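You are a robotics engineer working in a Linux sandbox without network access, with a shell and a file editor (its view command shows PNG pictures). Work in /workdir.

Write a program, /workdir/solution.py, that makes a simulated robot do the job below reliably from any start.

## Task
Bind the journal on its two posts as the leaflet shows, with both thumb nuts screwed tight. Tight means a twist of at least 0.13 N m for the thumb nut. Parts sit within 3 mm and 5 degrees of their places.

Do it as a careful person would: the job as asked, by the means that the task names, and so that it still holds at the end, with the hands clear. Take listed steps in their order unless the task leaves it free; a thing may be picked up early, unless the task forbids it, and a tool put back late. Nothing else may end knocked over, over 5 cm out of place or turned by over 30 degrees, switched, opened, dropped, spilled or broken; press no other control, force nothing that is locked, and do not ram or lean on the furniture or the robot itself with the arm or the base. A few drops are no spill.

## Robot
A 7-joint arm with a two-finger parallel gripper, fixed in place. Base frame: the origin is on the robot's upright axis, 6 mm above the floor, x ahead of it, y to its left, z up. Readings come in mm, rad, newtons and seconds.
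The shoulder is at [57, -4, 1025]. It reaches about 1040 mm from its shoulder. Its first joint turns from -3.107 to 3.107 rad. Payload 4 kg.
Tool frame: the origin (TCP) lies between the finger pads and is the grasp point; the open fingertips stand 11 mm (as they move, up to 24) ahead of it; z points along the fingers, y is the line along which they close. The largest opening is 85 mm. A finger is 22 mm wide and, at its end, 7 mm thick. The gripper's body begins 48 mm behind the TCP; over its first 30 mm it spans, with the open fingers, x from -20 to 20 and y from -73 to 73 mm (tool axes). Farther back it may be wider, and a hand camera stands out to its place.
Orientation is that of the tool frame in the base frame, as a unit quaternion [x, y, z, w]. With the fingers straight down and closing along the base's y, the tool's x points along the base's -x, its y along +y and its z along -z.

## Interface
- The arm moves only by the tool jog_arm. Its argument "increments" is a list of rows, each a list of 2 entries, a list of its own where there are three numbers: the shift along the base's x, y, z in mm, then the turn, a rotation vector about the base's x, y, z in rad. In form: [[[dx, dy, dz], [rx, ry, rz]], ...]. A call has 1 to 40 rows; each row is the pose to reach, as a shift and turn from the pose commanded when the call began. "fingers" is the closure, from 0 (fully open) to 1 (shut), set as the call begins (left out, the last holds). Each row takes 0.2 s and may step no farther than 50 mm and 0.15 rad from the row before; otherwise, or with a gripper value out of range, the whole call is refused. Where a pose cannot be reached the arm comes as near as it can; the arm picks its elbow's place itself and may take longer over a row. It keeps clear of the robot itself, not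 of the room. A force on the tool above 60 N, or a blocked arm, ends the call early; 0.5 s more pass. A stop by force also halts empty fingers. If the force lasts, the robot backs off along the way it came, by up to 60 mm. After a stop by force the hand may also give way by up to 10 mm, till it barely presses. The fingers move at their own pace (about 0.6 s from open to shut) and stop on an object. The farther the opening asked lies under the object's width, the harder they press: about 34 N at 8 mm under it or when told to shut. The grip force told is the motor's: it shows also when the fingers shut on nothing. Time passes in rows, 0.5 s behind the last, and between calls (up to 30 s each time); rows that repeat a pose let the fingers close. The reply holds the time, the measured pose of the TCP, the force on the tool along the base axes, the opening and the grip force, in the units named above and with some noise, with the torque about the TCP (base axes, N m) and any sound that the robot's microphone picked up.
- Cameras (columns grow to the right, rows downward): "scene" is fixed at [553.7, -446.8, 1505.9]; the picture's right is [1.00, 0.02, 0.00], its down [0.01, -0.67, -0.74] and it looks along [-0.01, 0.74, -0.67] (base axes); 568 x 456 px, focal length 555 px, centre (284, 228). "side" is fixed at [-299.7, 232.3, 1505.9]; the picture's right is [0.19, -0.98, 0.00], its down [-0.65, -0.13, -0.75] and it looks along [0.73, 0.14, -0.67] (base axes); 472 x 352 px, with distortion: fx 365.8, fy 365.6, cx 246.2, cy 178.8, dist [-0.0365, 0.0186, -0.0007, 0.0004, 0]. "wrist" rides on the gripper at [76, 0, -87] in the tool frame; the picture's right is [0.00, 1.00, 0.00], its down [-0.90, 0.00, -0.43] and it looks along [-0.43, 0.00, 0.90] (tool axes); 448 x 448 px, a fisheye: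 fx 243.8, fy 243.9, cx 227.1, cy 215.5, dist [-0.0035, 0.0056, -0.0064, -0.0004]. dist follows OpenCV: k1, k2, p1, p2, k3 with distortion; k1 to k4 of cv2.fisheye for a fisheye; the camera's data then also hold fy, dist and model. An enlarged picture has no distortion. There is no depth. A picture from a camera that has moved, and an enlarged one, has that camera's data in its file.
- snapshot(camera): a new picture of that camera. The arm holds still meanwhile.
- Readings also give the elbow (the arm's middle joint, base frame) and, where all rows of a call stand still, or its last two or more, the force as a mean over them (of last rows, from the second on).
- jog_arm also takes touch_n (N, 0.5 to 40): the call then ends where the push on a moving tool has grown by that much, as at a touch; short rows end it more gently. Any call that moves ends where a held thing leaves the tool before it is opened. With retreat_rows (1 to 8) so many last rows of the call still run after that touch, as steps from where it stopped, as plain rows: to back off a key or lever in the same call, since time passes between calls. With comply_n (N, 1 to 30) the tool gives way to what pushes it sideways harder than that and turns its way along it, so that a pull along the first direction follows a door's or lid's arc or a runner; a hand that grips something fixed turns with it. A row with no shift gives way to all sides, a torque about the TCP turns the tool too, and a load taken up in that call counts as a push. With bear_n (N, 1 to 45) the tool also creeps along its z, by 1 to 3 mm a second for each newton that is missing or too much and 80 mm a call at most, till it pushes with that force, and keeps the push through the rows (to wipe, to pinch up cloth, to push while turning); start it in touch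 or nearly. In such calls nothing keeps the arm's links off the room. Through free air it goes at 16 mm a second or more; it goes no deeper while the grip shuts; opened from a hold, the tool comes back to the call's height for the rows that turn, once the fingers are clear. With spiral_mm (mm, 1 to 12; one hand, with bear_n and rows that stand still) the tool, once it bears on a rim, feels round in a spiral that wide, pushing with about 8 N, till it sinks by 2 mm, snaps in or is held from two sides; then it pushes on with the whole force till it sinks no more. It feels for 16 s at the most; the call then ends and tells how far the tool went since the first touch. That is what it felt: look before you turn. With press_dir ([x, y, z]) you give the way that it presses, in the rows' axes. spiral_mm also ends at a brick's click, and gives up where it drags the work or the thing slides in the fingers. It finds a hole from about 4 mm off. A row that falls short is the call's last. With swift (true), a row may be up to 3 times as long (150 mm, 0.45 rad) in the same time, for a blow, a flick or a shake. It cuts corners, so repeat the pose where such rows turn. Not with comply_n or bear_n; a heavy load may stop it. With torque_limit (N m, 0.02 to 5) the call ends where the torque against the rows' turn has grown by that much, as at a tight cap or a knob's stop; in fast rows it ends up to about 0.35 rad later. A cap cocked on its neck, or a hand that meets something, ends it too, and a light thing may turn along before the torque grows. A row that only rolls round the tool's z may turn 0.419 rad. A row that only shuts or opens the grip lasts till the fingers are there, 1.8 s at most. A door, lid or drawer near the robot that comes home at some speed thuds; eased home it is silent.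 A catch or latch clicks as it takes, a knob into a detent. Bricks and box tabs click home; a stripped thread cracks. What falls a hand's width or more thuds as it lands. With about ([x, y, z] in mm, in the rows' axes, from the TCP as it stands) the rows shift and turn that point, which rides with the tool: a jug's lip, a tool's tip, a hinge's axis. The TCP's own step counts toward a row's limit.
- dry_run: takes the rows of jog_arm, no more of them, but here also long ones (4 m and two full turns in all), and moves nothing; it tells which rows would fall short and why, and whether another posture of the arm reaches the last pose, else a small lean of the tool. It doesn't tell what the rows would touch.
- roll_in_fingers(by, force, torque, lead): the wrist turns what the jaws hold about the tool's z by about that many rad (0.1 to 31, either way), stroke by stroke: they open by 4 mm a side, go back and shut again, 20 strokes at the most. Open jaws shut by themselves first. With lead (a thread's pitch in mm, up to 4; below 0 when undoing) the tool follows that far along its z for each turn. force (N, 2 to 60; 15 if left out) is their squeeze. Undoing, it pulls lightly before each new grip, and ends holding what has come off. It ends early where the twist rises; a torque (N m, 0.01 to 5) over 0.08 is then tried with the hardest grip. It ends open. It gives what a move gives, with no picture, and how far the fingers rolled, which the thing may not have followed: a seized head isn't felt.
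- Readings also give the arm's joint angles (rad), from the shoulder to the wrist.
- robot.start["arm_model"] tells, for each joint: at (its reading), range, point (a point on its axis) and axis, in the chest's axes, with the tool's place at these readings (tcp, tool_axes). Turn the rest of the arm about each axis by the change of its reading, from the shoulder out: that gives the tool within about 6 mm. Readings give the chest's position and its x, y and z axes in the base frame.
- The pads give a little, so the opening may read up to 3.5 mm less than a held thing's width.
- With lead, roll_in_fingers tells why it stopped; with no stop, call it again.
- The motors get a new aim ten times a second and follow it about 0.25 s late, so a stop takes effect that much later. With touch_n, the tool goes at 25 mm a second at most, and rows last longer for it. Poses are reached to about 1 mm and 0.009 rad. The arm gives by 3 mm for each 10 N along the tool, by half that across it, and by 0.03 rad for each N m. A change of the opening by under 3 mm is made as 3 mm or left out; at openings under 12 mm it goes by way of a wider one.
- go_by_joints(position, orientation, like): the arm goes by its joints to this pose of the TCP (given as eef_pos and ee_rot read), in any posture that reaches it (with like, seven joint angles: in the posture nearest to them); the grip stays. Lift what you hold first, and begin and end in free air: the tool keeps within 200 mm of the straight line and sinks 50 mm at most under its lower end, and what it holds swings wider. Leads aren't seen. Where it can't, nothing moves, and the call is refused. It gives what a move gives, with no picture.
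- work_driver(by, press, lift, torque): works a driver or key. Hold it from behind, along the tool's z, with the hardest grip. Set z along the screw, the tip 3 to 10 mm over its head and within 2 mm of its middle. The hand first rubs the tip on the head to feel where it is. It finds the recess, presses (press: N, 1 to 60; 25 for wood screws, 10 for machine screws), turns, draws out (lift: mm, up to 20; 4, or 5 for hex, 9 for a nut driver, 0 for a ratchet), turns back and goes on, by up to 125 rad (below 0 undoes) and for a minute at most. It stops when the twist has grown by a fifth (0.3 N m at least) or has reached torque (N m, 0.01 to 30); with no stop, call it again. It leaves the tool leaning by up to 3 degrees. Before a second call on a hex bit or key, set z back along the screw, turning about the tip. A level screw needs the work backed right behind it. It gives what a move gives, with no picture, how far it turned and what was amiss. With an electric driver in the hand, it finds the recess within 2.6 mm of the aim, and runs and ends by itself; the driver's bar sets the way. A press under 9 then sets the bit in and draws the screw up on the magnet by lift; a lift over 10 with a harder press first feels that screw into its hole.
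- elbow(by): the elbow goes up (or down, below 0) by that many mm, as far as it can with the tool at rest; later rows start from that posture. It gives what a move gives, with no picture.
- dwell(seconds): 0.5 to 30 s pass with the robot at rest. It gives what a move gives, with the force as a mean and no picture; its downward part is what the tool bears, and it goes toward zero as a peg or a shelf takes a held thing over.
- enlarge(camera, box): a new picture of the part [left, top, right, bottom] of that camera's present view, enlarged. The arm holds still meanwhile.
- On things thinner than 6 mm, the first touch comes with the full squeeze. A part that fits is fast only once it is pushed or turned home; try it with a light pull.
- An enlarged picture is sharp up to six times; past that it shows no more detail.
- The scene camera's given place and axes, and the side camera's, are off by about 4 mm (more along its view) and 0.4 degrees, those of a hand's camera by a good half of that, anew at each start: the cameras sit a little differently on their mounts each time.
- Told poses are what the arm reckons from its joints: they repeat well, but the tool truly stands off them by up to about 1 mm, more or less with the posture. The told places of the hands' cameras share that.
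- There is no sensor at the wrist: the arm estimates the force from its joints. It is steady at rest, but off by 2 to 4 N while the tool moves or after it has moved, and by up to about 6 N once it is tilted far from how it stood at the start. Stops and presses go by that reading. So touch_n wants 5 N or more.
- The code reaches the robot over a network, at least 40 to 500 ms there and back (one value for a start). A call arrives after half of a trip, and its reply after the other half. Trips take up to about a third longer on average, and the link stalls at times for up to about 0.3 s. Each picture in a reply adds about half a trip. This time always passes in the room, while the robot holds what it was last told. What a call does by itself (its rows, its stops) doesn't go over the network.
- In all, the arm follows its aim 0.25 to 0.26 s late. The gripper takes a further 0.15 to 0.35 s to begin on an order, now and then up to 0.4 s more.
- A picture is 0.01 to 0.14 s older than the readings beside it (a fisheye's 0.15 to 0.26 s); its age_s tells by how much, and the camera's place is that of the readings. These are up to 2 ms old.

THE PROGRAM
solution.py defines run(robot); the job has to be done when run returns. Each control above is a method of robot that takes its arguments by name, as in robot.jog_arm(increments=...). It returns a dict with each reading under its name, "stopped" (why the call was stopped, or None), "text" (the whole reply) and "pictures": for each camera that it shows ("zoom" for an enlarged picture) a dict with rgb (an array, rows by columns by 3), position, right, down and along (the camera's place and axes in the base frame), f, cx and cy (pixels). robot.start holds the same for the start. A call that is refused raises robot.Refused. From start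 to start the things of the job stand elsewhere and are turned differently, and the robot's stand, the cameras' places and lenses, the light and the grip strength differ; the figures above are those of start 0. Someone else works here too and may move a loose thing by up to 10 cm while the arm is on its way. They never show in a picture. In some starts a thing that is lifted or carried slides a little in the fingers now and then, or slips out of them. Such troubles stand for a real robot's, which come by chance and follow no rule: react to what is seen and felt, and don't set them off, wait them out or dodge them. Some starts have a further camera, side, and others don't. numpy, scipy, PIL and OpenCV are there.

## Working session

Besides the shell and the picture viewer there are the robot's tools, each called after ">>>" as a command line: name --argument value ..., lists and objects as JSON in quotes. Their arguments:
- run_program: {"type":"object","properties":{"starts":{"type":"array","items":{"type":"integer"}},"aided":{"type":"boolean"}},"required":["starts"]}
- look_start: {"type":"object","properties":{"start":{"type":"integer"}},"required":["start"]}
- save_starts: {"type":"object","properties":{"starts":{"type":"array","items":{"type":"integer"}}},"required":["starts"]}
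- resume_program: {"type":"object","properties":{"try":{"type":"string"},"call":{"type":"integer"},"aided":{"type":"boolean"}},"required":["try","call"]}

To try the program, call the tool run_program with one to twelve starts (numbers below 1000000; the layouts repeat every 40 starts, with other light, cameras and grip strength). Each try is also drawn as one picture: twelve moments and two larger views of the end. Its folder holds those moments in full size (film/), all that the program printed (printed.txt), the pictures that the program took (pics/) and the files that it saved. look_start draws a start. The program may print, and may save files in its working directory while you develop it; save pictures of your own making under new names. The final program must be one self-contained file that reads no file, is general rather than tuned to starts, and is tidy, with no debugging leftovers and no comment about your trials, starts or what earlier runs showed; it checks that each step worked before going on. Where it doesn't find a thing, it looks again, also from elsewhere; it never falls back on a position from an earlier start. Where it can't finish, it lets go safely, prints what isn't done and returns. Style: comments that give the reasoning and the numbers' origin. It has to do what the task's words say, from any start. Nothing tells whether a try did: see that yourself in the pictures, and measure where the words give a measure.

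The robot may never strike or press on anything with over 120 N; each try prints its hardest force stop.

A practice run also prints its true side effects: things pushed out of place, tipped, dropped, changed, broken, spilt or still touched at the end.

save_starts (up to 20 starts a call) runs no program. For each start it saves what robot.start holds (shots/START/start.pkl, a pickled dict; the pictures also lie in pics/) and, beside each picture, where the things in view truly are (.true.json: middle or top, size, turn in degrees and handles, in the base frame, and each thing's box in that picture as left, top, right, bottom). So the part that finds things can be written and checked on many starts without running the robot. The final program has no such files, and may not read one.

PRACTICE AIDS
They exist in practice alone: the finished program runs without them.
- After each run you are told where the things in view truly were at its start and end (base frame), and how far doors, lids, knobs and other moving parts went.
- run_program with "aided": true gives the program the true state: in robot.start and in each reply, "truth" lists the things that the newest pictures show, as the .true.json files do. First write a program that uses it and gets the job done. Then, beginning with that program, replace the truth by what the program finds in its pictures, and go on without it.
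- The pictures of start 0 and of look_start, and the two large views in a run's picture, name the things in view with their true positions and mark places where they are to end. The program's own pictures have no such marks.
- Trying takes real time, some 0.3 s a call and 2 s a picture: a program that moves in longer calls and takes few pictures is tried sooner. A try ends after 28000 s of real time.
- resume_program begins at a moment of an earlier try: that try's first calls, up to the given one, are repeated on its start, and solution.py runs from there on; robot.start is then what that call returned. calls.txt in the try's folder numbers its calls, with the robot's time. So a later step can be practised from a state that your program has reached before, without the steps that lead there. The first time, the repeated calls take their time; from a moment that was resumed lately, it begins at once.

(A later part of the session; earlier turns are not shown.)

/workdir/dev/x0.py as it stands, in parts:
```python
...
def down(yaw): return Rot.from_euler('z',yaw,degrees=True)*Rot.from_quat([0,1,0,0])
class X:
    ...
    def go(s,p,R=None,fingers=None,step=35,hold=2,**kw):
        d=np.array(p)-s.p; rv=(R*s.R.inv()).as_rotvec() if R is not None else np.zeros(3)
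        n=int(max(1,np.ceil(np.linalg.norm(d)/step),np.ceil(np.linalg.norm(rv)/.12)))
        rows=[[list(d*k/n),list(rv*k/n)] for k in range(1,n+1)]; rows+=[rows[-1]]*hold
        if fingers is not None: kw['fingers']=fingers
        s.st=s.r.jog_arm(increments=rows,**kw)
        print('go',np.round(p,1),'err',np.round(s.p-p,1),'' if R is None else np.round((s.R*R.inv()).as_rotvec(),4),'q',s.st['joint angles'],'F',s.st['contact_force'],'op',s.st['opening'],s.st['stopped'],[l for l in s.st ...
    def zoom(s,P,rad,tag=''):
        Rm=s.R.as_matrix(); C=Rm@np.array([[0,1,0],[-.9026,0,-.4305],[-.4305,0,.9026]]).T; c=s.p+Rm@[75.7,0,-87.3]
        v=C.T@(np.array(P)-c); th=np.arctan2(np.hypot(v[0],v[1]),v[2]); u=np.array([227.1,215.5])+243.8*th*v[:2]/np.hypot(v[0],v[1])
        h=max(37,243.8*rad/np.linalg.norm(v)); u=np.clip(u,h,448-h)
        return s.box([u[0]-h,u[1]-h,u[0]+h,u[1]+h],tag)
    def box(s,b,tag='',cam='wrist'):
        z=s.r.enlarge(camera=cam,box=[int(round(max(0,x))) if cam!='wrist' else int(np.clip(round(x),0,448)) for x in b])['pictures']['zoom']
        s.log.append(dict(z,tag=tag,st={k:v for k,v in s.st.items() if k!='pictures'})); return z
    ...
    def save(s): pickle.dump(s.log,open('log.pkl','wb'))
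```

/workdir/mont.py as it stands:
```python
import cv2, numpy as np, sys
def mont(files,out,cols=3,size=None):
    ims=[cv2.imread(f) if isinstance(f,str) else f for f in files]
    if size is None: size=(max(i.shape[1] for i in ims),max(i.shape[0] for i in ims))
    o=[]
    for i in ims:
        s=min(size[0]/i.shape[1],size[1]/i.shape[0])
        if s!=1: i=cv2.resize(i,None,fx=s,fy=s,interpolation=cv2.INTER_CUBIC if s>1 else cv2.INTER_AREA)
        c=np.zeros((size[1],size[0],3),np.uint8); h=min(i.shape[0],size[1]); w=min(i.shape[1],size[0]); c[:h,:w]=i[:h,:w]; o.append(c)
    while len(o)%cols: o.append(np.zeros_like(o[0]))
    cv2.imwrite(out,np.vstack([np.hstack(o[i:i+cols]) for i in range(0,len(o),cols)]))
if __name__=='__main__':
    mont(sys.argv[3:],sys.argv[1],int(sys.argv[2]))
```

```bash
cd /workdir && cut -c1-170 runs/008_start0/printed.txt | grep -v chest
```

```text
time_s: 4.3
eef_pos: [500.0, 344.9, 900.1]
ee_rot: [0.422, 0.907, -0.002, 0.0]
contact_force: [-1.4, -2.8, -0.8]
moment: [0.31, -0.25, -0.08]
opening: 85.2
gripper_force: 0.1
joint angles: [0.661, 0.714, -0.002, 1.295, 0.003, 1.136, 1.604]
elbow: [280.0, 165.0, 1342.9]
d [0. 0. 0.] 1 2 err [ 0.  -0.1  0. ] [-0.004  0.002  0.002] [0.661, 0.714, -0.003, 1.295, 0.003, 1.136, 1.604] [-1.6, -2.6, -0.8] 5.6
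d [0.2 0.  0. ] 1 2 err [-0.2 -0.1  0. ] [-0.004  0.002  0.002] [0.661, 0.714, -0.003, 1.295, 0.003, 1.136, 1.604] [-1.3, -2.8, -0.8] 7.0
d [0.2 0.  0. ] 1 2 err [-0.4 -0.1  0. ] [-0.004  0.002  0.002] [0.661, 0.714, -0.003, 1.295, 0.003, 1.136, 1.604] [-1.3, -2.8, -0.9] 8.4
d [0.2 0.  0. ] 1 2 err [ 0.2  0.  -0.2] [-0.004  0.002  0.002] [0.66, 0.716, -0.003, 1.292, 0.003, 1.138, 1.606] [-1.6, -1.6, -1.7] 9.7
d [0.2 0.  0. ] 1 2 err [0.  0.1 0. ] [-0.004  0.002  0.002] [0.66, 0.716, -0.003, 1.292, 0.003, 1.138, 1.606] [-1.6, -1.5, -1.8] 11.1
d [0.2 0.  0. ] 1 2 err [-0.2  0.1 -0.1] [-0.004  0.002  0.002] [0.66, 0.716, -0.003, 1.292, 0.003, 1.138, 1.606] [-1.5, -1.7, -1.7] 12.4
d [0.2 0.  0. ] 1 2 err [-0.4  0.1 -0.1] [-0.004  0.002  0.002] [0.66, 0.716, -0.003, 1.292, 0.003, 1.138, 1.606] [-1.5, -1.4, -1.7] 13.8
d [0.2 0.  0. ] 1 2 err [-0.6  0.   0. ] [-0.004  0.002  0.002] [0.66, 0.716, -0.003, 1.292, 0.003, 1.138, 1.606] [-1.7, -1.5, -1.7] 15.1
d [0.2 0.  0. ] 1 2 err [ 0.1 -0.4  0.1] [-0.004  0.002  0.002] [0.66, 0.717, -0.003, 1.288, 0.003, 1.14, 1.607] [-1.6, -1.3, -1.3] 16.5
d [-0.2  0.   0. ] 1 2 err [ 0.3 -0.3  0.3] [-0.004  0.002  0.002] [0.66, 0.717, -0.003, 1.288, 0.003, 1.14, 1.607] [-1.4, -1.3, -1.2] 17.9
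d [-0.2  0.   0. ] 1 2 err [ 0.5 -0.3  0.3] [-0.004  0.002  0.002] [0.66, 0.717, -0.003, 1.288, 0.003, 1.14, 1.607] [-1.5, -1.4, -1.0] 19.2
d [-0.2  0.   0. ] 1 2 err [-0.2 -0.3  0.2] [-0.004  0.002  0.002] [0.66, 0.716, -0.003, 1.292, 0.003, 1.138, 1.606] [-1.1, -1.9, -1.9] 20.6
d [-0.2  0.   0. ] 1 2 err [ 0.  -0.2  0.2] [-0.004  0.002  0.002] [0.66, 0.716, -0.003, 1.292, 0.003, 1.138, 1.606] [-1.0, -1.9, -1.6] 21.9
d [-0.2  0.   0. ] 1 2 err [ 0.2 -0.2  0.2] [-0.004  0.002  0.002] [0.66, 0.716, -0.003, 1.292, 0.003, 1.138, 1.606] [-1.0, -1.8, -1.6] 23.3
d [-0.2  0.   0. ] 1 2 err [ 0.4 -0.3  0.2] [-0.004  0.002  0.002] [0.66, 0.716, -0.003, 1.292, 0.003, 1.138, 1.606] [-1.0, -1.8, -1.8] 24.6
d [-0.2  0.   0. ] 1 2 err [-0.4  0.   0.1] [-0.004  0.002  0.002] [0.661, 0.714, -0.003, 1.295, 0.005, 1.136, 1.604] [-1.3, -2.3, -1.2] 26.0
d [-0.2  0.   0. ] 1 2 err [-0.2 -0.1 -0.1] [-0.004  0.002  0.002] [0.661, 0.714, -0.003, 1.295, 0.003, 1.136, 1.604] [-1.1, -2.4, -1.2] 27.3
d [0.   0.   0.02] 1 2 err [-0.2 -0.1 -0. ] [-0.004  0.002  0.002] [0.661, 0.714, -0.003, 1.295, 0.003, 1.136, 1.604] [-1.2, -2.2, -1.5] 28.7
d [0.   0.   0.02] 1 2 err [-0.2 -0.1 -0. ] [-0.004  0.002  0.002] [0.661, 0.714, -0.003, 1.295, 0.003, 1.136, 1.604] [-1.1, -2.2, -1.3] 30.0
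d [0.   0.   0.02] 1 2 err [-0.2 -0.1 -0.1] [-0.004  0.002  0.002] [0.661, 0.714, -0.003, 1.295, 0.003, 1.136, 1.604] [-1.1, -2.4, -1.4] 31.4
d [0.   0.   0.02] 1 2 err [-0.2 -0.1 -0.1] [-0.004  0.002  0.002] [0.661, 0.714, -0.003, 1.295, 0.003, 1.136, 1.604] [-1.2, -2.2, -1.4] 32.7
d [ 0.  0. -2.] 2 2 err [ 0.   0.1 -0.3] [-0.004  0.002  0.002] [0.661, 0.717, -0.003, 1.299, 0.005, 1.131, 1.604] [-1.5, -3.2, -0.8] 34.3
d [ 0.  0. -2.] 2 2 err [0.3 0.1 0. ] [-0.004  0.002  0.002] [0.661, 0.719, -0.005, 1.3, 0.005, 1.127, 1.604] [-2.0, -2.7, -1.5] 35.8
d [ 0.  0. -2.] 2 2 err [0.1 0.2 0. ] [-0.004  0.002  0.002] [0.661, 0.721, -0.005, 1.302, 0.005, 1.122, 1.604] [-0.4, -0.3, -0.2] 37.4
d [ 0.  0. -2.] 2 2 err [0.  0.2 0.3] [-0.004  0.002  0.002] [0.661, 0.723, -0.005, 1.306, 0.005, 1.117, 1.604] [0.0, -1.5, -0.2] 39.0
d [ 0.  0. -2.] 2 2 err [ 0.2  0.1 -0.1] [-0.004  0.002  0.002] [0.66, 0.726, -0.005, 1.307, 0.005, 1.114, 1.602] [-1.4, -2.4, 0.2] 40.5
d [ 0.  0. -2.] 2 2 err [ 0.1  0.2 -0.1] [-0.004  0.002  0.002] [0.66, 0.728, -0.005, 1.311, 0.005, 1.108, 1.602] [-2.3, -1.3, 0.6] 42.1
d [ 0.  0. -2.] 2 2 err [ 0.2  0.4 -0.1] [-0.004  0.002  0.002] [0.66, 0.73, -0.007, 1.312, 0.007, 1.103, 1.602] [-2.3, -2.8, 1.0] 43.6
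d [ 0.  0. -2.] 2 2 err [-0.2  0.   0.2] [-0.004  0.002  0.002] [0.66, 0.731, -0.007, 1.318, 0.007, 1.098, 1.602] [-1.2, -1.2, -0.6] 45.2
d [0. 0. 0.] 1 8 err [-0.2  0.   0.2] [-0.004  0.002  0.002] [0.66, 0.731, -0.007, 1.318, 0.007, 1.098, 1.602] [-1.0, -1.1, -0.4] 47.8
d [0. 0. 0.] 1 8 err [-0.2  0.   0.2] [-0.004  0.002  0.002] [0.66, 0.731, -0.007, 1.318, 0.007, 1.098, 1.602] [-1.2, -1.2, -0.5] 50.3
d [0. 0. 0.] 1 8 err [-0.3  0.   0.2] [-0.004  0.002  0.002] [0.66, 0.731, -0.007, 1.318, 0.007, 1.098, 1.602] [-1.0, -1.0, -0.5] 52.9
d [0. 0. 4.] 4 0 err [-0.4 -0.4 -0.5] [-0.004  0.002  0.002] [0.66, 0.726, -0.007, 1.314, 0.007, 1.105, 1.602] [-1.7, -2.2, -1.9] 54.5
d [0. 0. 4.] 4 0 err [-0.2 -0.1  0.4] [-0.004  0.002  0.002] [0.66, 0.723, -0.009, 1.306, 0.007, 1.117, 1.602] [-0.6, -2.2, -2.6] 56.0
d [0. 0. 4.] 4 0 err [-0.1  0.   0.1] [-0.004  0.002  0.002] [0.658, 0.717, -0.009, 1.3, 0.009, 1.126, 1.602] [0.4, -2.7, -2.7] 57.6
d [0. 0. 4.] 4 0 err [-0.3 -0.1 -0.2] [-0.004  0.002  0.002] [0.658, 0.714, -0.009, 1.297, 0.009, 1.134, 1.6] [-2.3, -1.8, -2.9] 59.2
d [ 0.  0. -4.] 4 10 err [-0.2 -0.1  0. ] [-0.004  0.002  0.002] [0.658, 0.719, -0.01, 1.3, 0.009, 1.127, 1.6] [-0.5, -1.7, 0.3] 62.7
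d [ 0.  0. -4.] 4 10 err [-0.2  0.3 -0.1] [-0.004  0.002  0.002] [0.658, 0.723, -0.01, 1.304, 0.009, 1.117, 1.6] [-1.0, -1.9, 1.4] 66.3
d [ 0.  0. -4.] 4 10 err [ 0.2 -0.1 -0.4] [-0.004  0.002  0.002] [0.658, 0.728, -0.01, 1.311, 0.01, 1.107, 1.6] [1.0, -1.2, 0.3] 69.8
d [ 0.  0. -4.] 4 10 err [0.3 0.3 0.2] [-0.004  0.002  0.002] [0.656, 0.733, -0.012, 1.314, 0.01, 1.1, 1.6] [0.7, -2.2, -0.4] 73.4
d [0. 0. 4.] 4 2 err [ 0.2 -0.1 -0.3] [-0.004  0.002  0.002] [0.656, 0.728, -0.012, 1.311, 0.01, 1.107, 1.599] [-0.5, -2.0, -1.8] 75.4
d [0. 0. 4.] 4 2 err [-0.2 -0.2  0.3] [-0.004  0.002  0.002] [0.656, 0.721, -0.014, 1.307, 0.012, 1.117, 1.599] [-0.9, -1.2, -2.6] 77.3
d [0. 0. 4.] 4 2 err [ 0.   0.  -0.4] [-0.004  0.002  0.002] [0.656, 0.719, -0.014, 1.302, 0.012, 1.126, 1.599] [-1.6, -2.1, -3.1] 79.3
d [0. 0. 4.] 4 2 err [-0.1  0.   0. ] [-0.004  0.002  0.002] [0.654, 0.714, -0.014, 1.295, 0.012, 1.136, 1.599] [-4.3, -1.5, -2.4] 81.2
d [ 0. 20.  0.] 2 2 err [-0.1  0.3  0.1] [-0.004  0.002  0.002] [0.682, 0.744, -0.017, 1.237, 0.014, 1.166, 1.569] [-1.9, -2.8, -0.8] 82.7
d [  0. -20.   0.] 2 2 err [-0.6  0.6  0.3] [-0.004  0.002  0.002] [0.668, 0.714, 0.005, 1.295, -0.002, 1.136, 1.607] [-0.4, -0.4, -2.6] 84.3
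d [ 0. 20.  0.] 2 2 err [-0.4 -0.4  0.3] [-0.004  0.002  0.002] [0.693, 0.74, 0.003, 1.241, 0.0, 1.164, 1.581] [-2.3, -2.9, -1.5] 85.9
d [  0. -20.   0.] 2 2 err [-0.5  0.  -0.2] [-0.004  0.002  0.002] [0.663, 0.714, -0.002, 1.297, 0.002, 1.136, 1.606] [0.1, -1.8, 0.2] 87.4
d [ 0. 20.  0.] 2 2 err [0.1 0.2 0.2] [-0.004  0.002  0.002] [0.689, 0.744, -0.003, 1.237, 0.003, 1.166, 1.576] [-0.5, -5.0, -0.9] 89.0
d [  0. -20.   0.] 2 2 err [0.4 0.3 0.2] [-0.004  0.002  0.002] [0.66, 0.714, -0.009, 1.293, 0.007, 1.138, 1.602] [-2.0, -0.5, -2.0] 90.5
d [0. 0. 0.] 1 2 err [0.4 0.4 0.1] [-0.004  0.002  0.002] [0.66, 0.716, -0.009, 1.293, 0.007, 1.138, 1.602] [-2.1, -0.3, -1.9] 91.8
d [0. 0. 0.] 1 2 err [0.4 0.3 0.1] [-0.004  0.002  0.002] [0.66, 0.714, -0.009, 1.293, 0.007, 1.138, 1.602] [-2.0, -0.5, -1.8] 93.2
d [0. 0. 0.] 1 2 err [0.4 0.3 0.1] [-0.004  0.002  0.011] [0.658, 0.716, -0.01, 1.293, 0.009, 1.138, 1.609] [-2.3, 0.6, -2.9] 94.5
d [0. 0. 0.] 1 2 err [0.4 0.4 0.1] [-0.004  0.002  0.011] [0.658, 0.716, -0.01, 1.293, 0.009, 1.138, 1.609] [-2.4, 0.5, -2.9] 95.9
d [0. 0. 0.] 1 2 err [0.4 0.4 0.1] [-0.004  0.002  0.011] [0.658, 0.716, -0.01, 1.293, 0.009, 1.138, 1.609] [-2.5, 0.5, -3.0] 97.2
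d [0. 0. 0.] 1 2 err [0.4 0.4 0.1] [-0.004  0.002  0.011] [0.658, 0.716, -0.01, 1.293, 0.009, 1.138, 1.609] [-2.6, 0.4, -3.1] 98.6
d [0. 0. 0.] 1 2 err [0.4 0.4 0.1] [-0.004  0.002  0.002] [0.66, 0.714, -0.009, 1.293, 0.007, 1.138, 1.602] [-1.1, 0.3, -3.8] 100.0
d [0. 0. 0.] 1 2 err [0.4 0.3 0.1] [-0.004  0.002  0.002] [0.66, 0.716, -0.009, 1.293, 0.007, 1.138, 1.602] [-1.1, 0.3, -3.8] 101.3
```

```bash
cd /workdir && cat > dev/ba.py <<'E'
import pickle, numpy as np, cv2
from scipy.spatial.transform import Rotation as Rot
from scipy.optimize import least_squares
np.set_printoptions(precision=3,suppress=True,linewidth=200)
L=pickle.load(open('runs/007_start0/log.pkl','rb'))
V=[l for l in L if l['tag']=='jig']
def cam(l,h=np.zeros(6)):
    C=Rot.from_matrix(np.array([l['right'],l['down'],l['along']]).T).as_matrix()
    return C@Rot.from_rotvec(h[:3]/1000).as_matrix(), l['position']+C@h[3:6]
def proj(l,P,h=np.zeros(9)):
    C,c=cam(l,h); v=(P-c)@C
    return v[...,:2]/v[...,2:]*l['f']*(1+h[8]/1000)+[l['cx']+h[6],l['cy']+h[7]]
def ortho(l,ctr,z,half,res,h=np.zeros(9),yaw=0):
    g=np.arange(-half,half+res/2,res); X,Y=np.meshgrid(g,-g); c,s=np.cos(yaw),np.sin(yaw)
    P=np.stack([ctr[0]+c*X-s*Y,ctr[1]+s*X+c*Y,np.full_like(X,z)],-1); u=proj(l,P,h).astype(np.float32)
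    return cv2.remap(l['rgb'],u[...,0],u[...,1],cv2.INTER_CUBIC),P,u
if __name__=='__main__':
    O=[ortho(l,[500,345],755,90,.3) for l in V]
    import mont; mont.mont([o[0][...,::-1].copy() for o in O[:8]],'/tmp/m1.png',4,(448,448))
    ref=O[5]; g0=ref[0][...,1]
    hsv=cv2.cvtColor(ref[0],cv2.COLOR_RGB2HSV); m=cv2.erode(((hsv[...,1]>90)&(hsv[...,0]<25)).astype(np.uint8),np.ones((35,35)))
    pts=cv2.goodFeaturesToTrack(g0,80,.01,15,mask=m)[:,0].astype(int); print(len(pts))
    obs=[]
    for k,(im,P,u) in enumerate(O):
        for j,(x,y) in enumerate(pts):
            r=cv2.matchTemplate(im[y-50:y+51,x-50:x+51,1],g0[y-16:y+17,x-16:x+17],cv2.TM_CCOEFF_NORMED)
            _,mx,_,(a,b)=cv2.minMaxLoc(r)
            if mx<.85 or min(a,b)<1 or max(a,b)>r.shape[0]-2: continue
            da=.5*(r[b,a-1]-r[b,a+1])/(r[b,a-1]-2*r[b,a]+r[b,a+1]); db=.5*(r[b-1,a]-r[b+1,a])/(r[b-1,a]-2*r[b,a]+r[b+1,a])
            uv=cv2.getRectSubPix(np.dstack([u,u[...,:1]]),(1,1),(float(x+a+da-34),float(y+b+db-34)))[0,0,:2]
            obs.append((k,j,*uv))
    obs=np.array(obs); K=obs[:,0].astype(int); J=obs[:,1].astype(int); print(np.bincount(K))
    P0=ref[1][pts[:,1],pts[:,0]]
    def solve(views,free,verbose=True):
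        def res(x):
            h=x[:9]*free; P=P0+np.c_[x[10:].reshape(-1,2),np.full(len(P0),x[9])]
            return np.concatenate([((proj(V[k],P[J[K==k]],h)-obs[K==k,2:])*200/V[k]['f']).ravel() for k in views]+[x[:9]*.003,x[10:]*1e-3])
        s=least_squares(res,np.zeros(10+2*len(P0)),loss='soft_l1',f_scale=.2)
        print(views,'h',s.x[:9],'z',755+s.x[9],'rms mm',np.sqrt(np.mean(s.fun**2)))
        h=s.x[:9]*free; P=P0+np.c_[s.x[10:].reshape(-1,2),np.full(len(P0),s.x[9])]
        if verbose:
          for k in range(len(V)):
            e=(proj(V[k],P[J[K==k]],h)-obs[K==k,2:])*200/V[k]['f']; print('   ',k,round(V[k]['f']),np.median(e,0),e.std(0))
    solve(list(range(len(V))),np.ones(9))
    solve(list(range(len(V))),np.r_[np.ones(6),0,0,0],False)
    solve(list(range(11)),np.r_[np.ones(6),0,0,0],False)
    solve([5,6,7,8,9],np.r_[np.ones(6),0,0,0],False)
E
python3 dev/ba.py
```

```text
80
[74 63 68 70 65 80 73 67 75 68 73 65 69 69 63]
[0, 1, 2, 3, 4, 5, 6, 7, 8, 9, 10, 11, 12, 13, 14] h [ 4.212  3.619 -1.474 -0.086 -0.506  4.518 -0.258  0.408  2.411] z 755.5287202243711 rms mm 0.1314207833074056
    0 527 [0.035 0.103] [0.02  0.027]
    1 534 [-0.223 -0.025] [0.02 0.03]
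    2 530 [-0.073  0.086] [0.028 0.024]
    3 530 [ 0.066 -0.032] [0.029 0.026]
    4 530 [-0.002 -0.3  ] [0.028 0.048]
    5 344 [-0.082 -0.051] [0.038 0.03 ]
    6 349 [-0.012  0.096] [0.026 0.031]
    7 341 [0.113 0.   ] [0.034 0.022]
    8 337 [ 0.002 -0.074] [0.039 0.055]
    9 387 [0.063 0.132] [0.033 0.03 ]
    10 314 [-0.13  -0.044] [0.032 0.03 ]
    11 488 [0.077 0.295] [0.042 0.03 ]
    12 521 [ 0.059 -0.403] [0.03  0.044]
    13 520 [-0.056  0.005] [0.028 0.017]
    14 520 [0.189 0.037] [0.046 0.041]
[0, 1, 2, 3, 4, 5, 6, 7, 8, 9, 10, 11, 12, 13, 14] h [ 4.56   3.182 -1.768  0.138 -0.586  4.845 -0.     0.     0.   ] z 755.5311899969364 rms mm 0.13210648754611623
[0, 1, 2, 3, 4, 5, 6, 7, 8, 9, 10] h [ 4.82   1.814 -2.465  0.449  5.745 -8.352  0.    -0.    -0.   ] z 770.0816451491327 rms mm 0.09500652752102752
[5, 6, 7, 8, 9] h [ 2.396  2.033 -2.485  0.403  5.304 -8.527 -0.    -0.    -0.   ] z 769.9476131452681 rms mm 0.036722771004765925
```

```bash
cd /workdir && cat > dev/meas.py <<'E'
import sys; sys.path.insert(0,'dev')
from ba import *
import mont
h=np.array([4.212,3.619,-1.474,-0.086,-0.506,4.518,-0.258,0.408,2.411])
T={'yellow':(443,510,-39),'blue':(345,595,-40),'brown':(157,499,-70),'green':(324,352,-151),'pink':(698,87,-44),'teal':(853,231,-144)}
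out=[]
def grid(im,res,half):
    im=im[...,::-1].copy()
    for v in range(-70,71,10):
        k=int(round((v+half)/res)); 
        cv2.line(im,(k,0),(k,8),(0,255,255),1); cv2.line(im,(0,k),(8,k),(0,255,255),1)
    return im
for n,(x,y,a) in T.items():
    ls=[l for l in L if l['tag']==n]; l=ls[0] if n!='teal' else ls[1]
    im,P,u=ortho(l,(x,y),755,75,.25,h,np.radians(a)); out.append(grid(im,.25,75))
mont.mont(out,'/tmp/m1.png',3)
# post tips
def tip(l,P):
    u=proj(l,np.array(P,float),h); x,y=np.round(u).astype(int)
    if not(20<x<428 and 20<y<428): return None
    g=l['rgb'].astype(float)[...,1]; r=int(l['f']*4/120)
    return u
import itertools
pts={0:[(6,178,70),(9,382,181),(12,296,386)],1:[(7,184,157),(10,289,140),(13,197,330)]}
for k,ob in pts.items():
    U=[]
    for i,x,y in ob:
        g=L[i]['rgb'][...,1].astype(float); m=(g>(g[y,x]+g[y-40:y+40,x-40:x+40][g[y-40:y+40,x-40:x+40]>0].min()*0+.6*g[y,x])/2).astype(np.uint8)
        n,lab,st,c=cv2.connectedComponentsWithStats(m); j=lab[y,x]; U.append((i,c[j],st[j,4]))
    s=least_squares(lambda P:np.concatenate([proj(L[i],P,h)-c for i,c,a in U]),[480,370,830.])
    print(k,s.x,s.fun,[a for _,_,a in U])
    for i,c,a in U:
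        t=np.linspace(0,2*np.pi,64,endpoint=False); q=proj(L[i],s.x+np.c_[np.cos(t),np.sin(t),0*t],h); print('  r',np.sqrt(a/cv2.contourArea(q.astype(np.float32))))
E
python3 dev/meas.py
```

```text
0 [462.539 330.516 817.182] [ 0.182 -0.862 -0.274  0.76   1.406 -1.025] [np.int32(940), np.int32(868), np.int32(448)]
  r 1.7003502384089908
  r 1.6903828361878879
  r 1.6945917133597892
1 [524.847 402.503 818.056] [ 0.052 -0.655  0.075  1.112  1.829 -0.535] [np.int32(763), np.int32(565), np.int32(397)]
  r 1.6985775880347196
  r 1.7029360778603149
  r 1.694203193827459
```

View /tmp/m1.png

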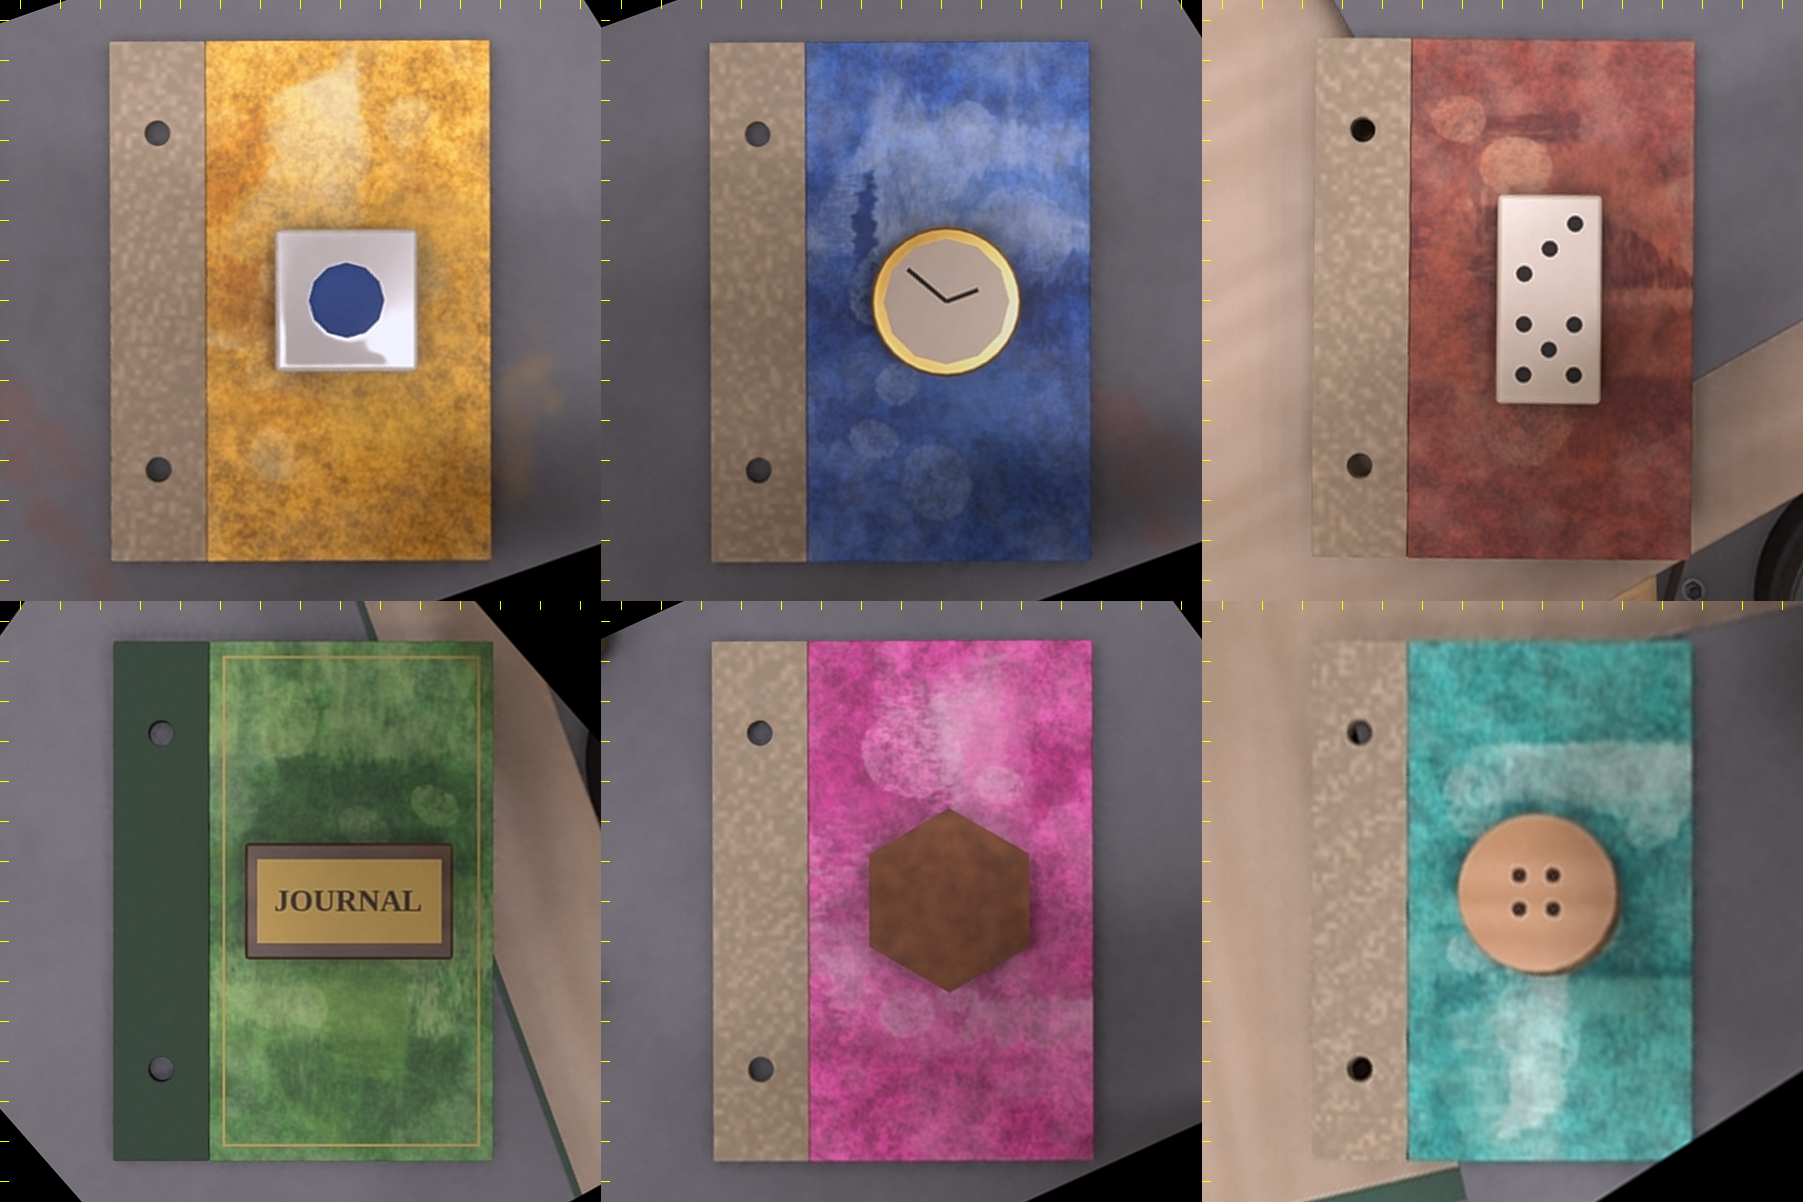

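```bash
cd /workdir && cat > dev/e3.py <<'E'
def run(robot):
    x=X(robot)
    sc=robot.start['pictures']['scene']
    P=np.array([450,100,1020.])
    def szoom(P,rad,tag):
        v=np.array([sc['right'],sc['down'],sc['along']])@(P-sc['position']); u=v[:2]/v[2]*sc['f']+[sc['cx'],sc['cy']]; h=rad*sc['f']/v[2]
        x.box([u[0]-h,u[1]-h,u[0]+h,u[1]+h],tag,'scene')
    d=P-sc['position']; d/=np.linalg.norm(d)
    side=np.cross(d,[0,0,1]); side/=np.linalg.norm(side); zt=np.cross(d,side); zt*=-np.sign(zt[2])
    for name,xt in (('front',-d),('side',side)):
        R=Rot.from_matrix(np.array([xt,np.cross(zt,xt),zt]).T)
        x.st=robot.go_by_joints(position=list(P),orientation=list(R.as_quat()),like=[0,.5,0,1.4,0,1.3,1])
        print(x.st['text'])
        for f in ((0,.45,.75) if name=='front' else (.75,)):
            x.go(x.p,None,fingers=f,hold=5); szoom(P-zt*80,125,name)
    x.st=robot.go_by_joints(position=[450,200,1000],orientation=list(down(-150).as_quat()),like=[0.5,.5,0,1.4,0,1.3,0])
    x.go(x.p,None,fingers=0,hold=5)
    def cam_at(c,R): return np.array(c)-R.apply([75.7,0,-87.3])
    for name,P in (('bead',[483,214,762]),('side1',[402,226,743]),('side2',[417,185,743]),('nutside',[468,172,745]),('nut',[712,218,762])):
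        P=np.array(P,float); R=down(-135)
        for off in ([0,0,180],[-60,-60,170],[40,-60,170]):
            x.go(cam_at(P+off,R),R); x.zoom(P,30,name)
    x.save()
E
cat dev/x0.py dev/e3.py > solution.py
```

```text
(no output)
```

>>> run_program --starts '[0]'

```text
start 0: the program ran to its end; ended at 73 s after 42 calls; force stops 0; side effects: none; picture: runs/009_start0/film.png
truly, at the start (base frame, mm): teal journal page middle [853.0, 231.0, 759.0], turned -144.0 degrees; spacer bead middle [419.0, 275.0, 757.0], turned 178.0 degrees; spacer bead middle [417.0, 185.0, 743.0], turned -164.0 degrees; brown journal page middle [157.0, 499.0, 759.0], turned -70.0 degrees; spacer bead middle [483.0, 214.0, 757.0], turned -166.0 degrees; spacer bead middle [654.0, 256.0, 757.0], turned 48.0 degrees; yellow journal page middle [443.0, 510.0, 759.0], turned -39.0 degrees; spacer bead middle [616.0, 131.0, 757.0], turned -8.0 degrees; spacer bead middle [640.0, 169.0, 757.0], turned 19.0 degrees; pink journal page middle [698.0, 87.0, 759.0], turned -44.0 degrees; spacer bead middle [565.0, 429.0, 757.0], turned -34.0 degrees; spacer bead middle [402.0, 226.0, 743.0], turned -41.0 degrees; blue journal page middle [345.0, 595.0, 759.0], turned -40.0 degrees; spacer bead middle [686.0, 193.0, 757.0], turned 94.0 degrees; spacer bead middle [670.0, 352.0, 757.0], turned 139.0 degrees; front cover middle [324.0, 352.0, 758.0], turned -151.0 degrees
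truly, at the end (base frame, mm): teal journal page middle [853.0, 231.0, 759.0], turned -144.0 degrees; spacer bead middle [419.0, 275.0, 757.0], turned 178.0 degrees; spacer bead middle [417.0, 185.0, 743.0], turned -164.0 degrees; brown journal page middle [157.0, 499.0, 759.0], turned -70.0 degrees; spacer bead middle [483.0, 214.0, 757.0], turned -166.0 degrees; spacer bead middle [654.0, 256.0, 757.0], turned 48.0 degrees; yellow journal page middle [443.0, 510.0, 759.0], turned -39.0 degrees; spacer bead middle [616.0, 131.0, 757.0], turned -8.0 degrees; spacer bead middle [640.0, 169.0, 757.0], turned 19.0 degrees; pink journal page middle [698.0, 87.0, 759.0], turned -44.0 degrees; spacer bead middle [565.0, 429.0, 757.0], turned -34.0 degrees; spacer bead middle [402.0, 226.0, 743.0], turned -41.0 degrees; blue journal page middle [345.0, 595.0, 759.0], turned -40.0 degrees; spacer bead middle [686.0, 193.0, 757.0], turned 94.0 degrees; spacer bead middle [670.0, 352.0, 757.0], turned 139.0 degrees; front cover middle [324.0, 352.0, 758.0], turned -151.0 degrees
450.3  200.6 1000.3] err [ 0.   0.  -0.4]  q [0.389, 0.358, -0.117, 1.574, 0.044, 1.216, 0.007] F [-0.7, -2.7, -0.1] op 84.8 None []
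go [429.5 160.5 854.7] err [-1.2 -0.9 -0.2] [-0.0003 -0.0045  0.0005] q [0.295, 0.482, -0.154, 1.937, 0.11, 0.726, 0.272] F [0.1, -1.3, 0.0] op 84.8 None []
go [369.5 100.5 844.7] err [1.1 0.  0.3] [0.004  0.006  0.0023] q [0.175, 0.384, -0.166, 2.176, 0.101, 0.592, 0.375] F [1.2, -0.9, -1.2] op 84.8 None []
go [469.5 100.5 844.7] err [-0.5 -0.2 -0.3] [ 0.0034 -0.0029  0.0031] q [0.127, 0.534, -0.152, 1.885, 0.112, 0.726, 0.445] F [-4.1, -2.2, -1.0] op 84.8 None []
go [348.5 172.5 835.7] err [0.2 0.2 0.1] [-0.0055 -0.0023  0.0005] q [0.424, 0.419, -0.15, 2.161, 0.124, 0.571, 0.12] F [0.6, -1.5, -1.0] op 84.8 None []
go [288.5 112.5 825.7] err [0.4 0.3 0.1] [ 0.0026 -0.0011 -0.0077] q [0.321, 0.326, -0.157, 2.417, 0.122, 0.405, 0.194] F [1.0, -2.3, -1.6] op 84.8 None []
go [388.5 112.5 825.7] err [ 0.  -0.2 -0.2] [0.0032 0.0078 0.0023] q [0.199, 0.463, -0.162, 2.133, 0.127, 0.562, 0.335] F [-1.2, -0.9, 0.8] op 84.8 None []
go [363.5 131.5 835.7] err [-0.7  0.3  0.8] [-0.0063 -0.0004  0.0005] q [0.29, 0.408, -0.159, 2.178, 0.129, 0.564, 0.243] F [0.2, -2.2, 0.6] op 84.8 None []
go [303.5  71.5 825.7] err [ 0.7  0.1 -0.7] [ 0.0008 -0.0018  0.0005] q [0.143, 0.328, -0.166, 2.421, 0.134, 0.4, 0.365] F [1.1, -1.8, -1.2] op 84.8 None []
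go [403.5  71.5 825.7] err [-0.1 -0.1  0.2] [ 0.0008 -0.0018  0.0005] q [0.075, 0.464, -0.164, 2.128, 0.136, 0.559, 0.449] F [-2.3, -3.1, -1.4] op 84.8 None []
go [414.5 118.5 837.7] err [-1.   0.1 -0.2] [ 0.0008 -0.0018  0.0005] q [0.194, 0.473, -0.168, 2.046, 0.127, 0.632, 0.342] F [-0.5, -2.0, -1.3] op 84.8 None []
go [354.5  58.5 827.7] err [ 0.5 -0.6  0.6] [ 0.0008 -0.0018  0.0005] q [0.052, 0.386, -0.171, 2.278, 0.134, 0.485, 0.456] F [-1.6, -0.9, -0.9] op 84.8 None []
go [454.5  58.5 827.7] err [ 0.3  0.4 -0.8] [ 0.0014  0.0071 -0.0058] q [0.023, 0.539, -0.166, 1.963, 0.134, 0.654, 0.506] F [-1.1, -2.8, 0.1] op 84.8 None []
go [658.5 164.5 854.7] err [-0.6  0.1  0.3] [ 0.0008 -0.0018  0.0031] q [0.211, 0.908, -0.124, 1.063, 0.103, 1.175, 0.461] F [-2.8, -2.9, -0.5] op 84.8 None []
go [598.5 104.5 844.7] err [-0.1 -0.3 -0.1] [ 0.0034 -0.0029  0.0031] q [0.113, 0.763, -0.134, 1.41, 0.11, 0.974, 0.517] F [-0.9, -2.0, -1.4] op 84.8 None []
go [698.5 104.5 844.7] err [ 0.6 -0.1  0. ] [-0.0063 -0.0004 -0.0058] q [0.119, 0.991, -0.117, 0.915, 0.112, 1.243, 0.562] F [-2.1, -2.3, -2.6] op 84.8 None []
```

```bash
cd /workdir && cat > dev/meas2.py <<'E'
import sys; sys.path.insert(0,'dev')
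from ba import *
import mont
h=np.array([4.212,3.619,-1.474,-0.086,-0.506,4.518,-0.258,0.408,2.411])
L2=pickle.load(open('runs/009_start0/log.pkl','rb'))
out=[]
for l in L2[:4]:
    R=Rot.from_quat(l['st']['ee_rot']).as_matrix(); p=np.array(l['st']['eef_pos'])
    a=np.arange(-110,110,.5); b=np.arange(-220,40,.5); A,B=np.meshgrid(a,b)
    ax=R[:,1] if l['tag']=='front' else R[:,0]
    P=p+A[...,None]*ax+B[...,None]*R[:,2]; u=proj(l,P).astype(np.float32)
    im=cv2.remap(l['rgb'],u[...,0],u[...,1],cv2.INTER_CUBIC)[...,::-1]; im=((im/255.)**.6*255).astype(np.uint8).copy()
    for v in range(-100,101,20): cv2.line(im,((v+110)*2,0),((v+110)*2,520),(0,200,255) if v else (0,0,255),1); cv2.putText(im,str(v),((v+110)*2-10,515),0,.35,(255,255,255))
    for v in range(-200,41,20): cv2.line(im,(0,(v+220)*2),(440,(v+220)*2),(0,200,255) if v else (0,0,255),1); cv2.putText(im,str(v),(0,(v+220)*2-2),0,.35,(255,255,255))
    out.append(im); print(l['st']['opening'])
mont.mont(out,'/tmp/m1.png',4)
mont.mont([l['rgb'][...,::-1].copy() for l in L2[4:]],'/tmp/m2.png',5,(330,330))
# finger tips
for l in L[27:34]:
    R=Rot.from_quat(l['st']['ee_rot']).as_matrix(); p=np.array(l['st']['eef_pos']); w=l['st']['opening']
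    zs=np.arange(0,35,.05); P=p+(np.c_[np.full_like(zs,11),np.full_like(zs,w/2+4),zs])@R.T; u=proj(l,P,h).astype(np.float32)
    g=cv2.remap(l['rgb'].astype(np.float32),u[None,:,0],u[None,:,1],cv2.INTER_LINEAR)[0]; d=np.linalg.norm(g[6:]-g[:-6],axis=1)
    print(w,zs[3+np.argmax(d)], 11+np.sqrt(57.15**2-(w/2-4.95)**2)-43.1)
E
python3 dev/meas2.py
```

```text
85.2
47.2
21.2
21.2
85.2 24.35 10.895348585631915
59.2 15.450000000000001 19.460643905987055
42.4 25.650000000000002 22.69105766454961
25.2 23.150000000000002 24.53567780118818
17.2 22.05 24.93332359244024
8.4 20.950000000000003 25.04507852825123
0.0 34.800000000000004 24.835226354164966
```

View /tmp/m1.png

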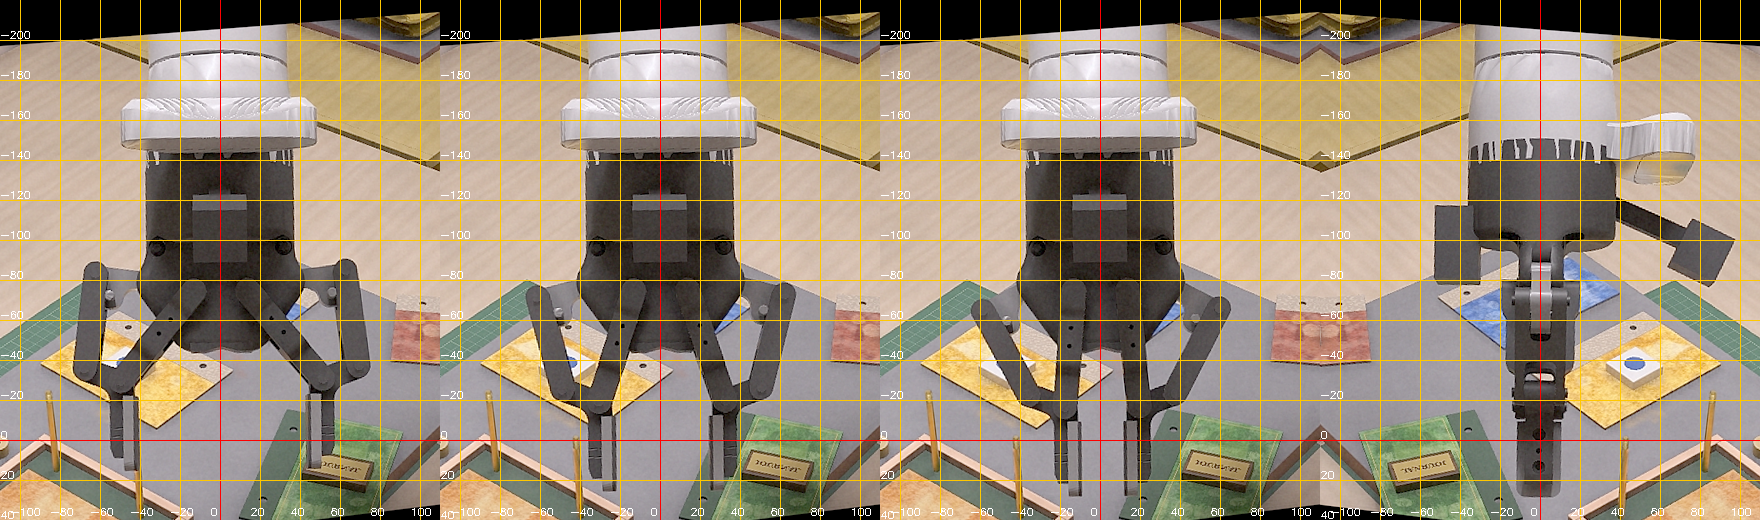

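View /tmp/m2.png

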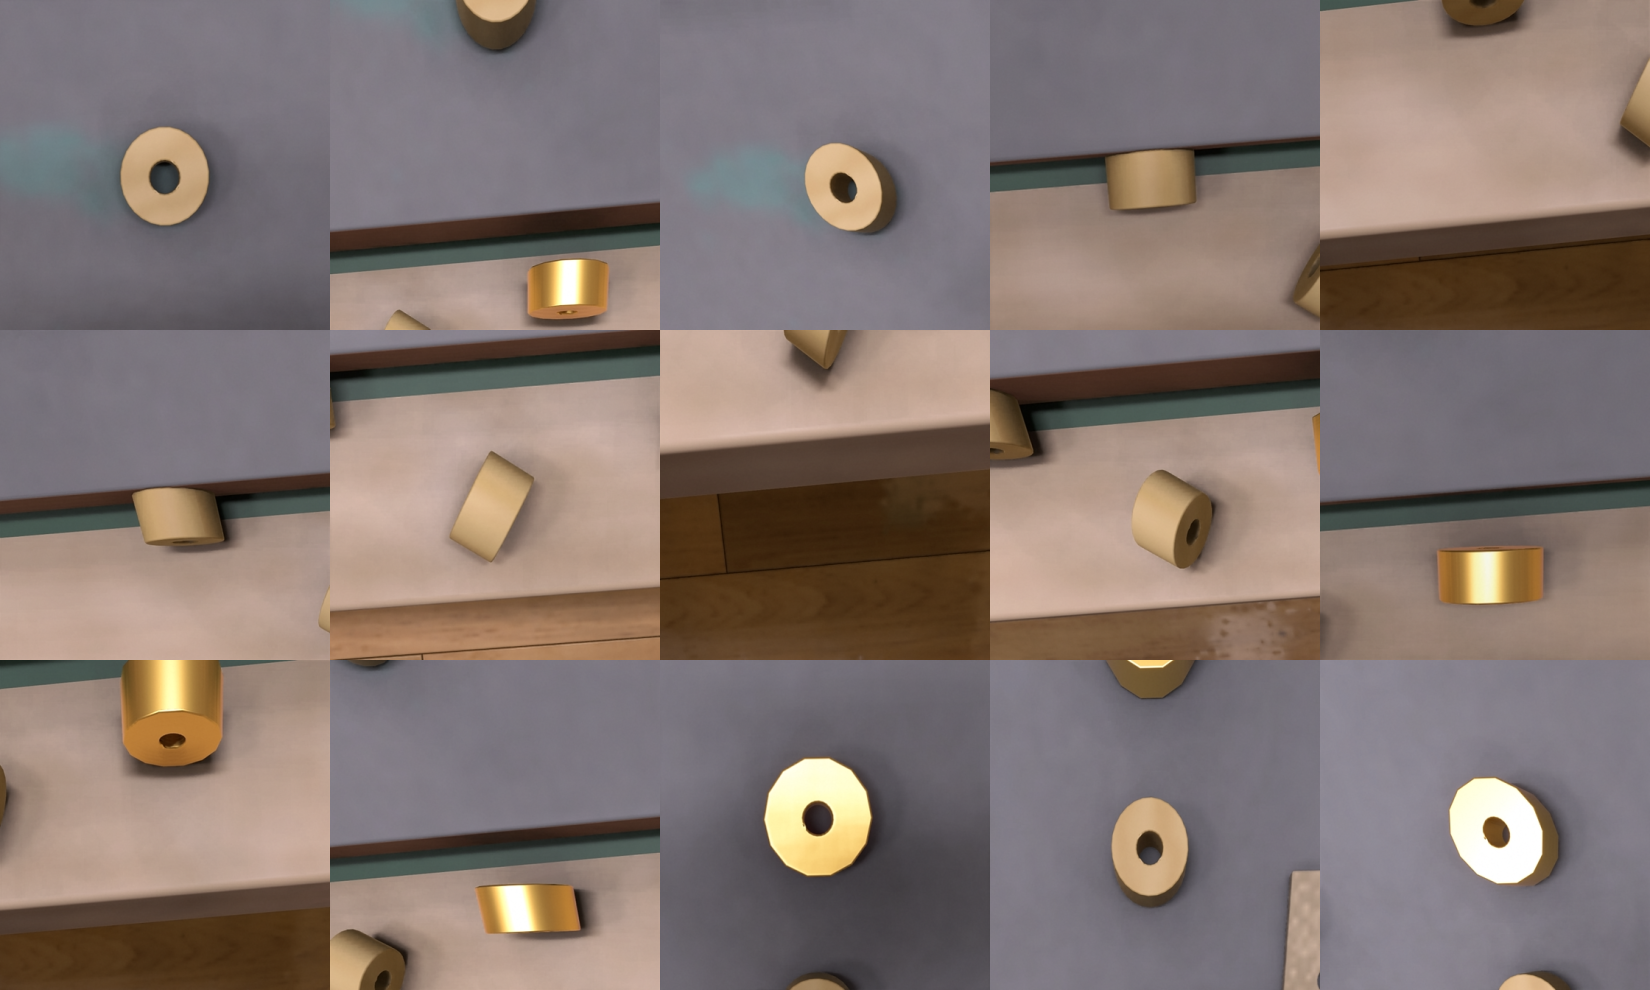

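```bash
cd /workdir && cat > dev/meas3.py <<'E'
import sys,json; sys.path.insert(0,'dev')
from ba import *
import mont
h=np.array([4.212,3.619,-1.474,-0.086,-0.506,4.518,-0.258,0.408,2.411])
a=np.arctan2(402.503-330.516,524.847-462.539)-np.pi/2; print(np.degrees(a))
out=[ortho(L[14],(518.5,343),z,85,.25,h,a)[0][...,::-1].copy() for z in (755.3,)]+[ortho(L[k],(518.5,343),762,85,.25,h,a)[0][...,::-1].copy() for k in (5,11)]
mont.mont(out,'/tmp/m1.png',3)
out=[]
for s in (0,4,9,11,14,15,17,12):
    d=pickle.load(open(f'shots/{s}/start.pkl','rb')); l=d['pictures']['scene']
    t={x['name']:x for x in json.load(open(f'shots/{s}/pics/000_scene.true.json'))['things']}
    y=t['yellow journal page']; yaw=np.radians(y['yaw']); c=np.array(y['centre'][:2])+Rot.from_euler('z',yaw).apply([165,-80,0])[:2]
    im=ortho(l,c,y['foot_top_z'][0],560,2.5,np.zeros(9),yaw)[0][20:340,:,::-1].copy(); out.append(im)
mont.mont(out,'/tmp/m2.png',4)
for s in range(20):
    d=pickle.load(open(f'shots/{s}/start.pkl','rb')); l=d['pictures']['scene']
    t={x['name']:x for c in ('scene','wrist','side') for x in json.load(open(f'shots/{s}/pics/000_{c}.true.json'))['things']}
    y=t['yellow journal page']; yaw=np.radians(y['yaw']); c=np.array(y['centre'][:2])+Rot.from_euler('z',yaw).apply([165,-80,0])[:2]
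    aim=l['position']+l['along']*(755-l['position'][2])/l['along'][2]
    print(s,c.round(),aim[:2].round(),y['yaw'],np.degrees(np.arctan2(c[1],c[0]-60)).round()-90,np.hypot(c[0]-60,c[1]).round())
E
python3 dev/meas3.py
```

```text
-40.87766777444672
0 [521. 344.] [541. 382.] -39.0 -53.0 575.0
1 [423. 459.] [467. 474.] -42.0 -38.0 585.0
2 [391. 355.] [488. 329.] -46.0 -43.0 485.0
3 [386. 467.] [318. 392.] -46.0 -35.0 569.0
4 [501. 397.] [520. 433.] -46.0 -48.0 593.0
5 [458. 367.] [471. 366.] -47.0 -47.0 541.0
6 [361. 387.] [430. 391.] -42.0 -38.0 490.0
7 [519. 260.] [506. 172.] -44.0 -60.0 528.0
8 [473.  60.] [485.  22.] -83.0 -82.0 417.0
9 [598.  -7.] [640. -79.] -85.0 -91.0 538.0
10 [564. 304.] [712. 269.] -44.0 -59.0 589.0
11 [462. 296.] [515. 252.] -46.0 -54.0 499.0
12 [474. 437.] [527. 451.] -44.0 -43.0 602.0
13 [364. 381.] [462. 357.] -37.0 -39.0 487.0
14 [ 468. -124.] [ 397. -105.] -90.0 -107.0 426.0
15 [416. 358.] [449. 321.] -39.0 -45.0 505.0
16 [420. 308.] [388. 266.] -47.0 -49.0 474.0
17 [364. 335.] [407. 367.] -42.0 -42.0 453.0
18 [447. 333.] [432. 223.] -49.0 -49.0 510.0
19 [455.   1.] [ 577. -259.] -86.0 -90.0 395.0
```

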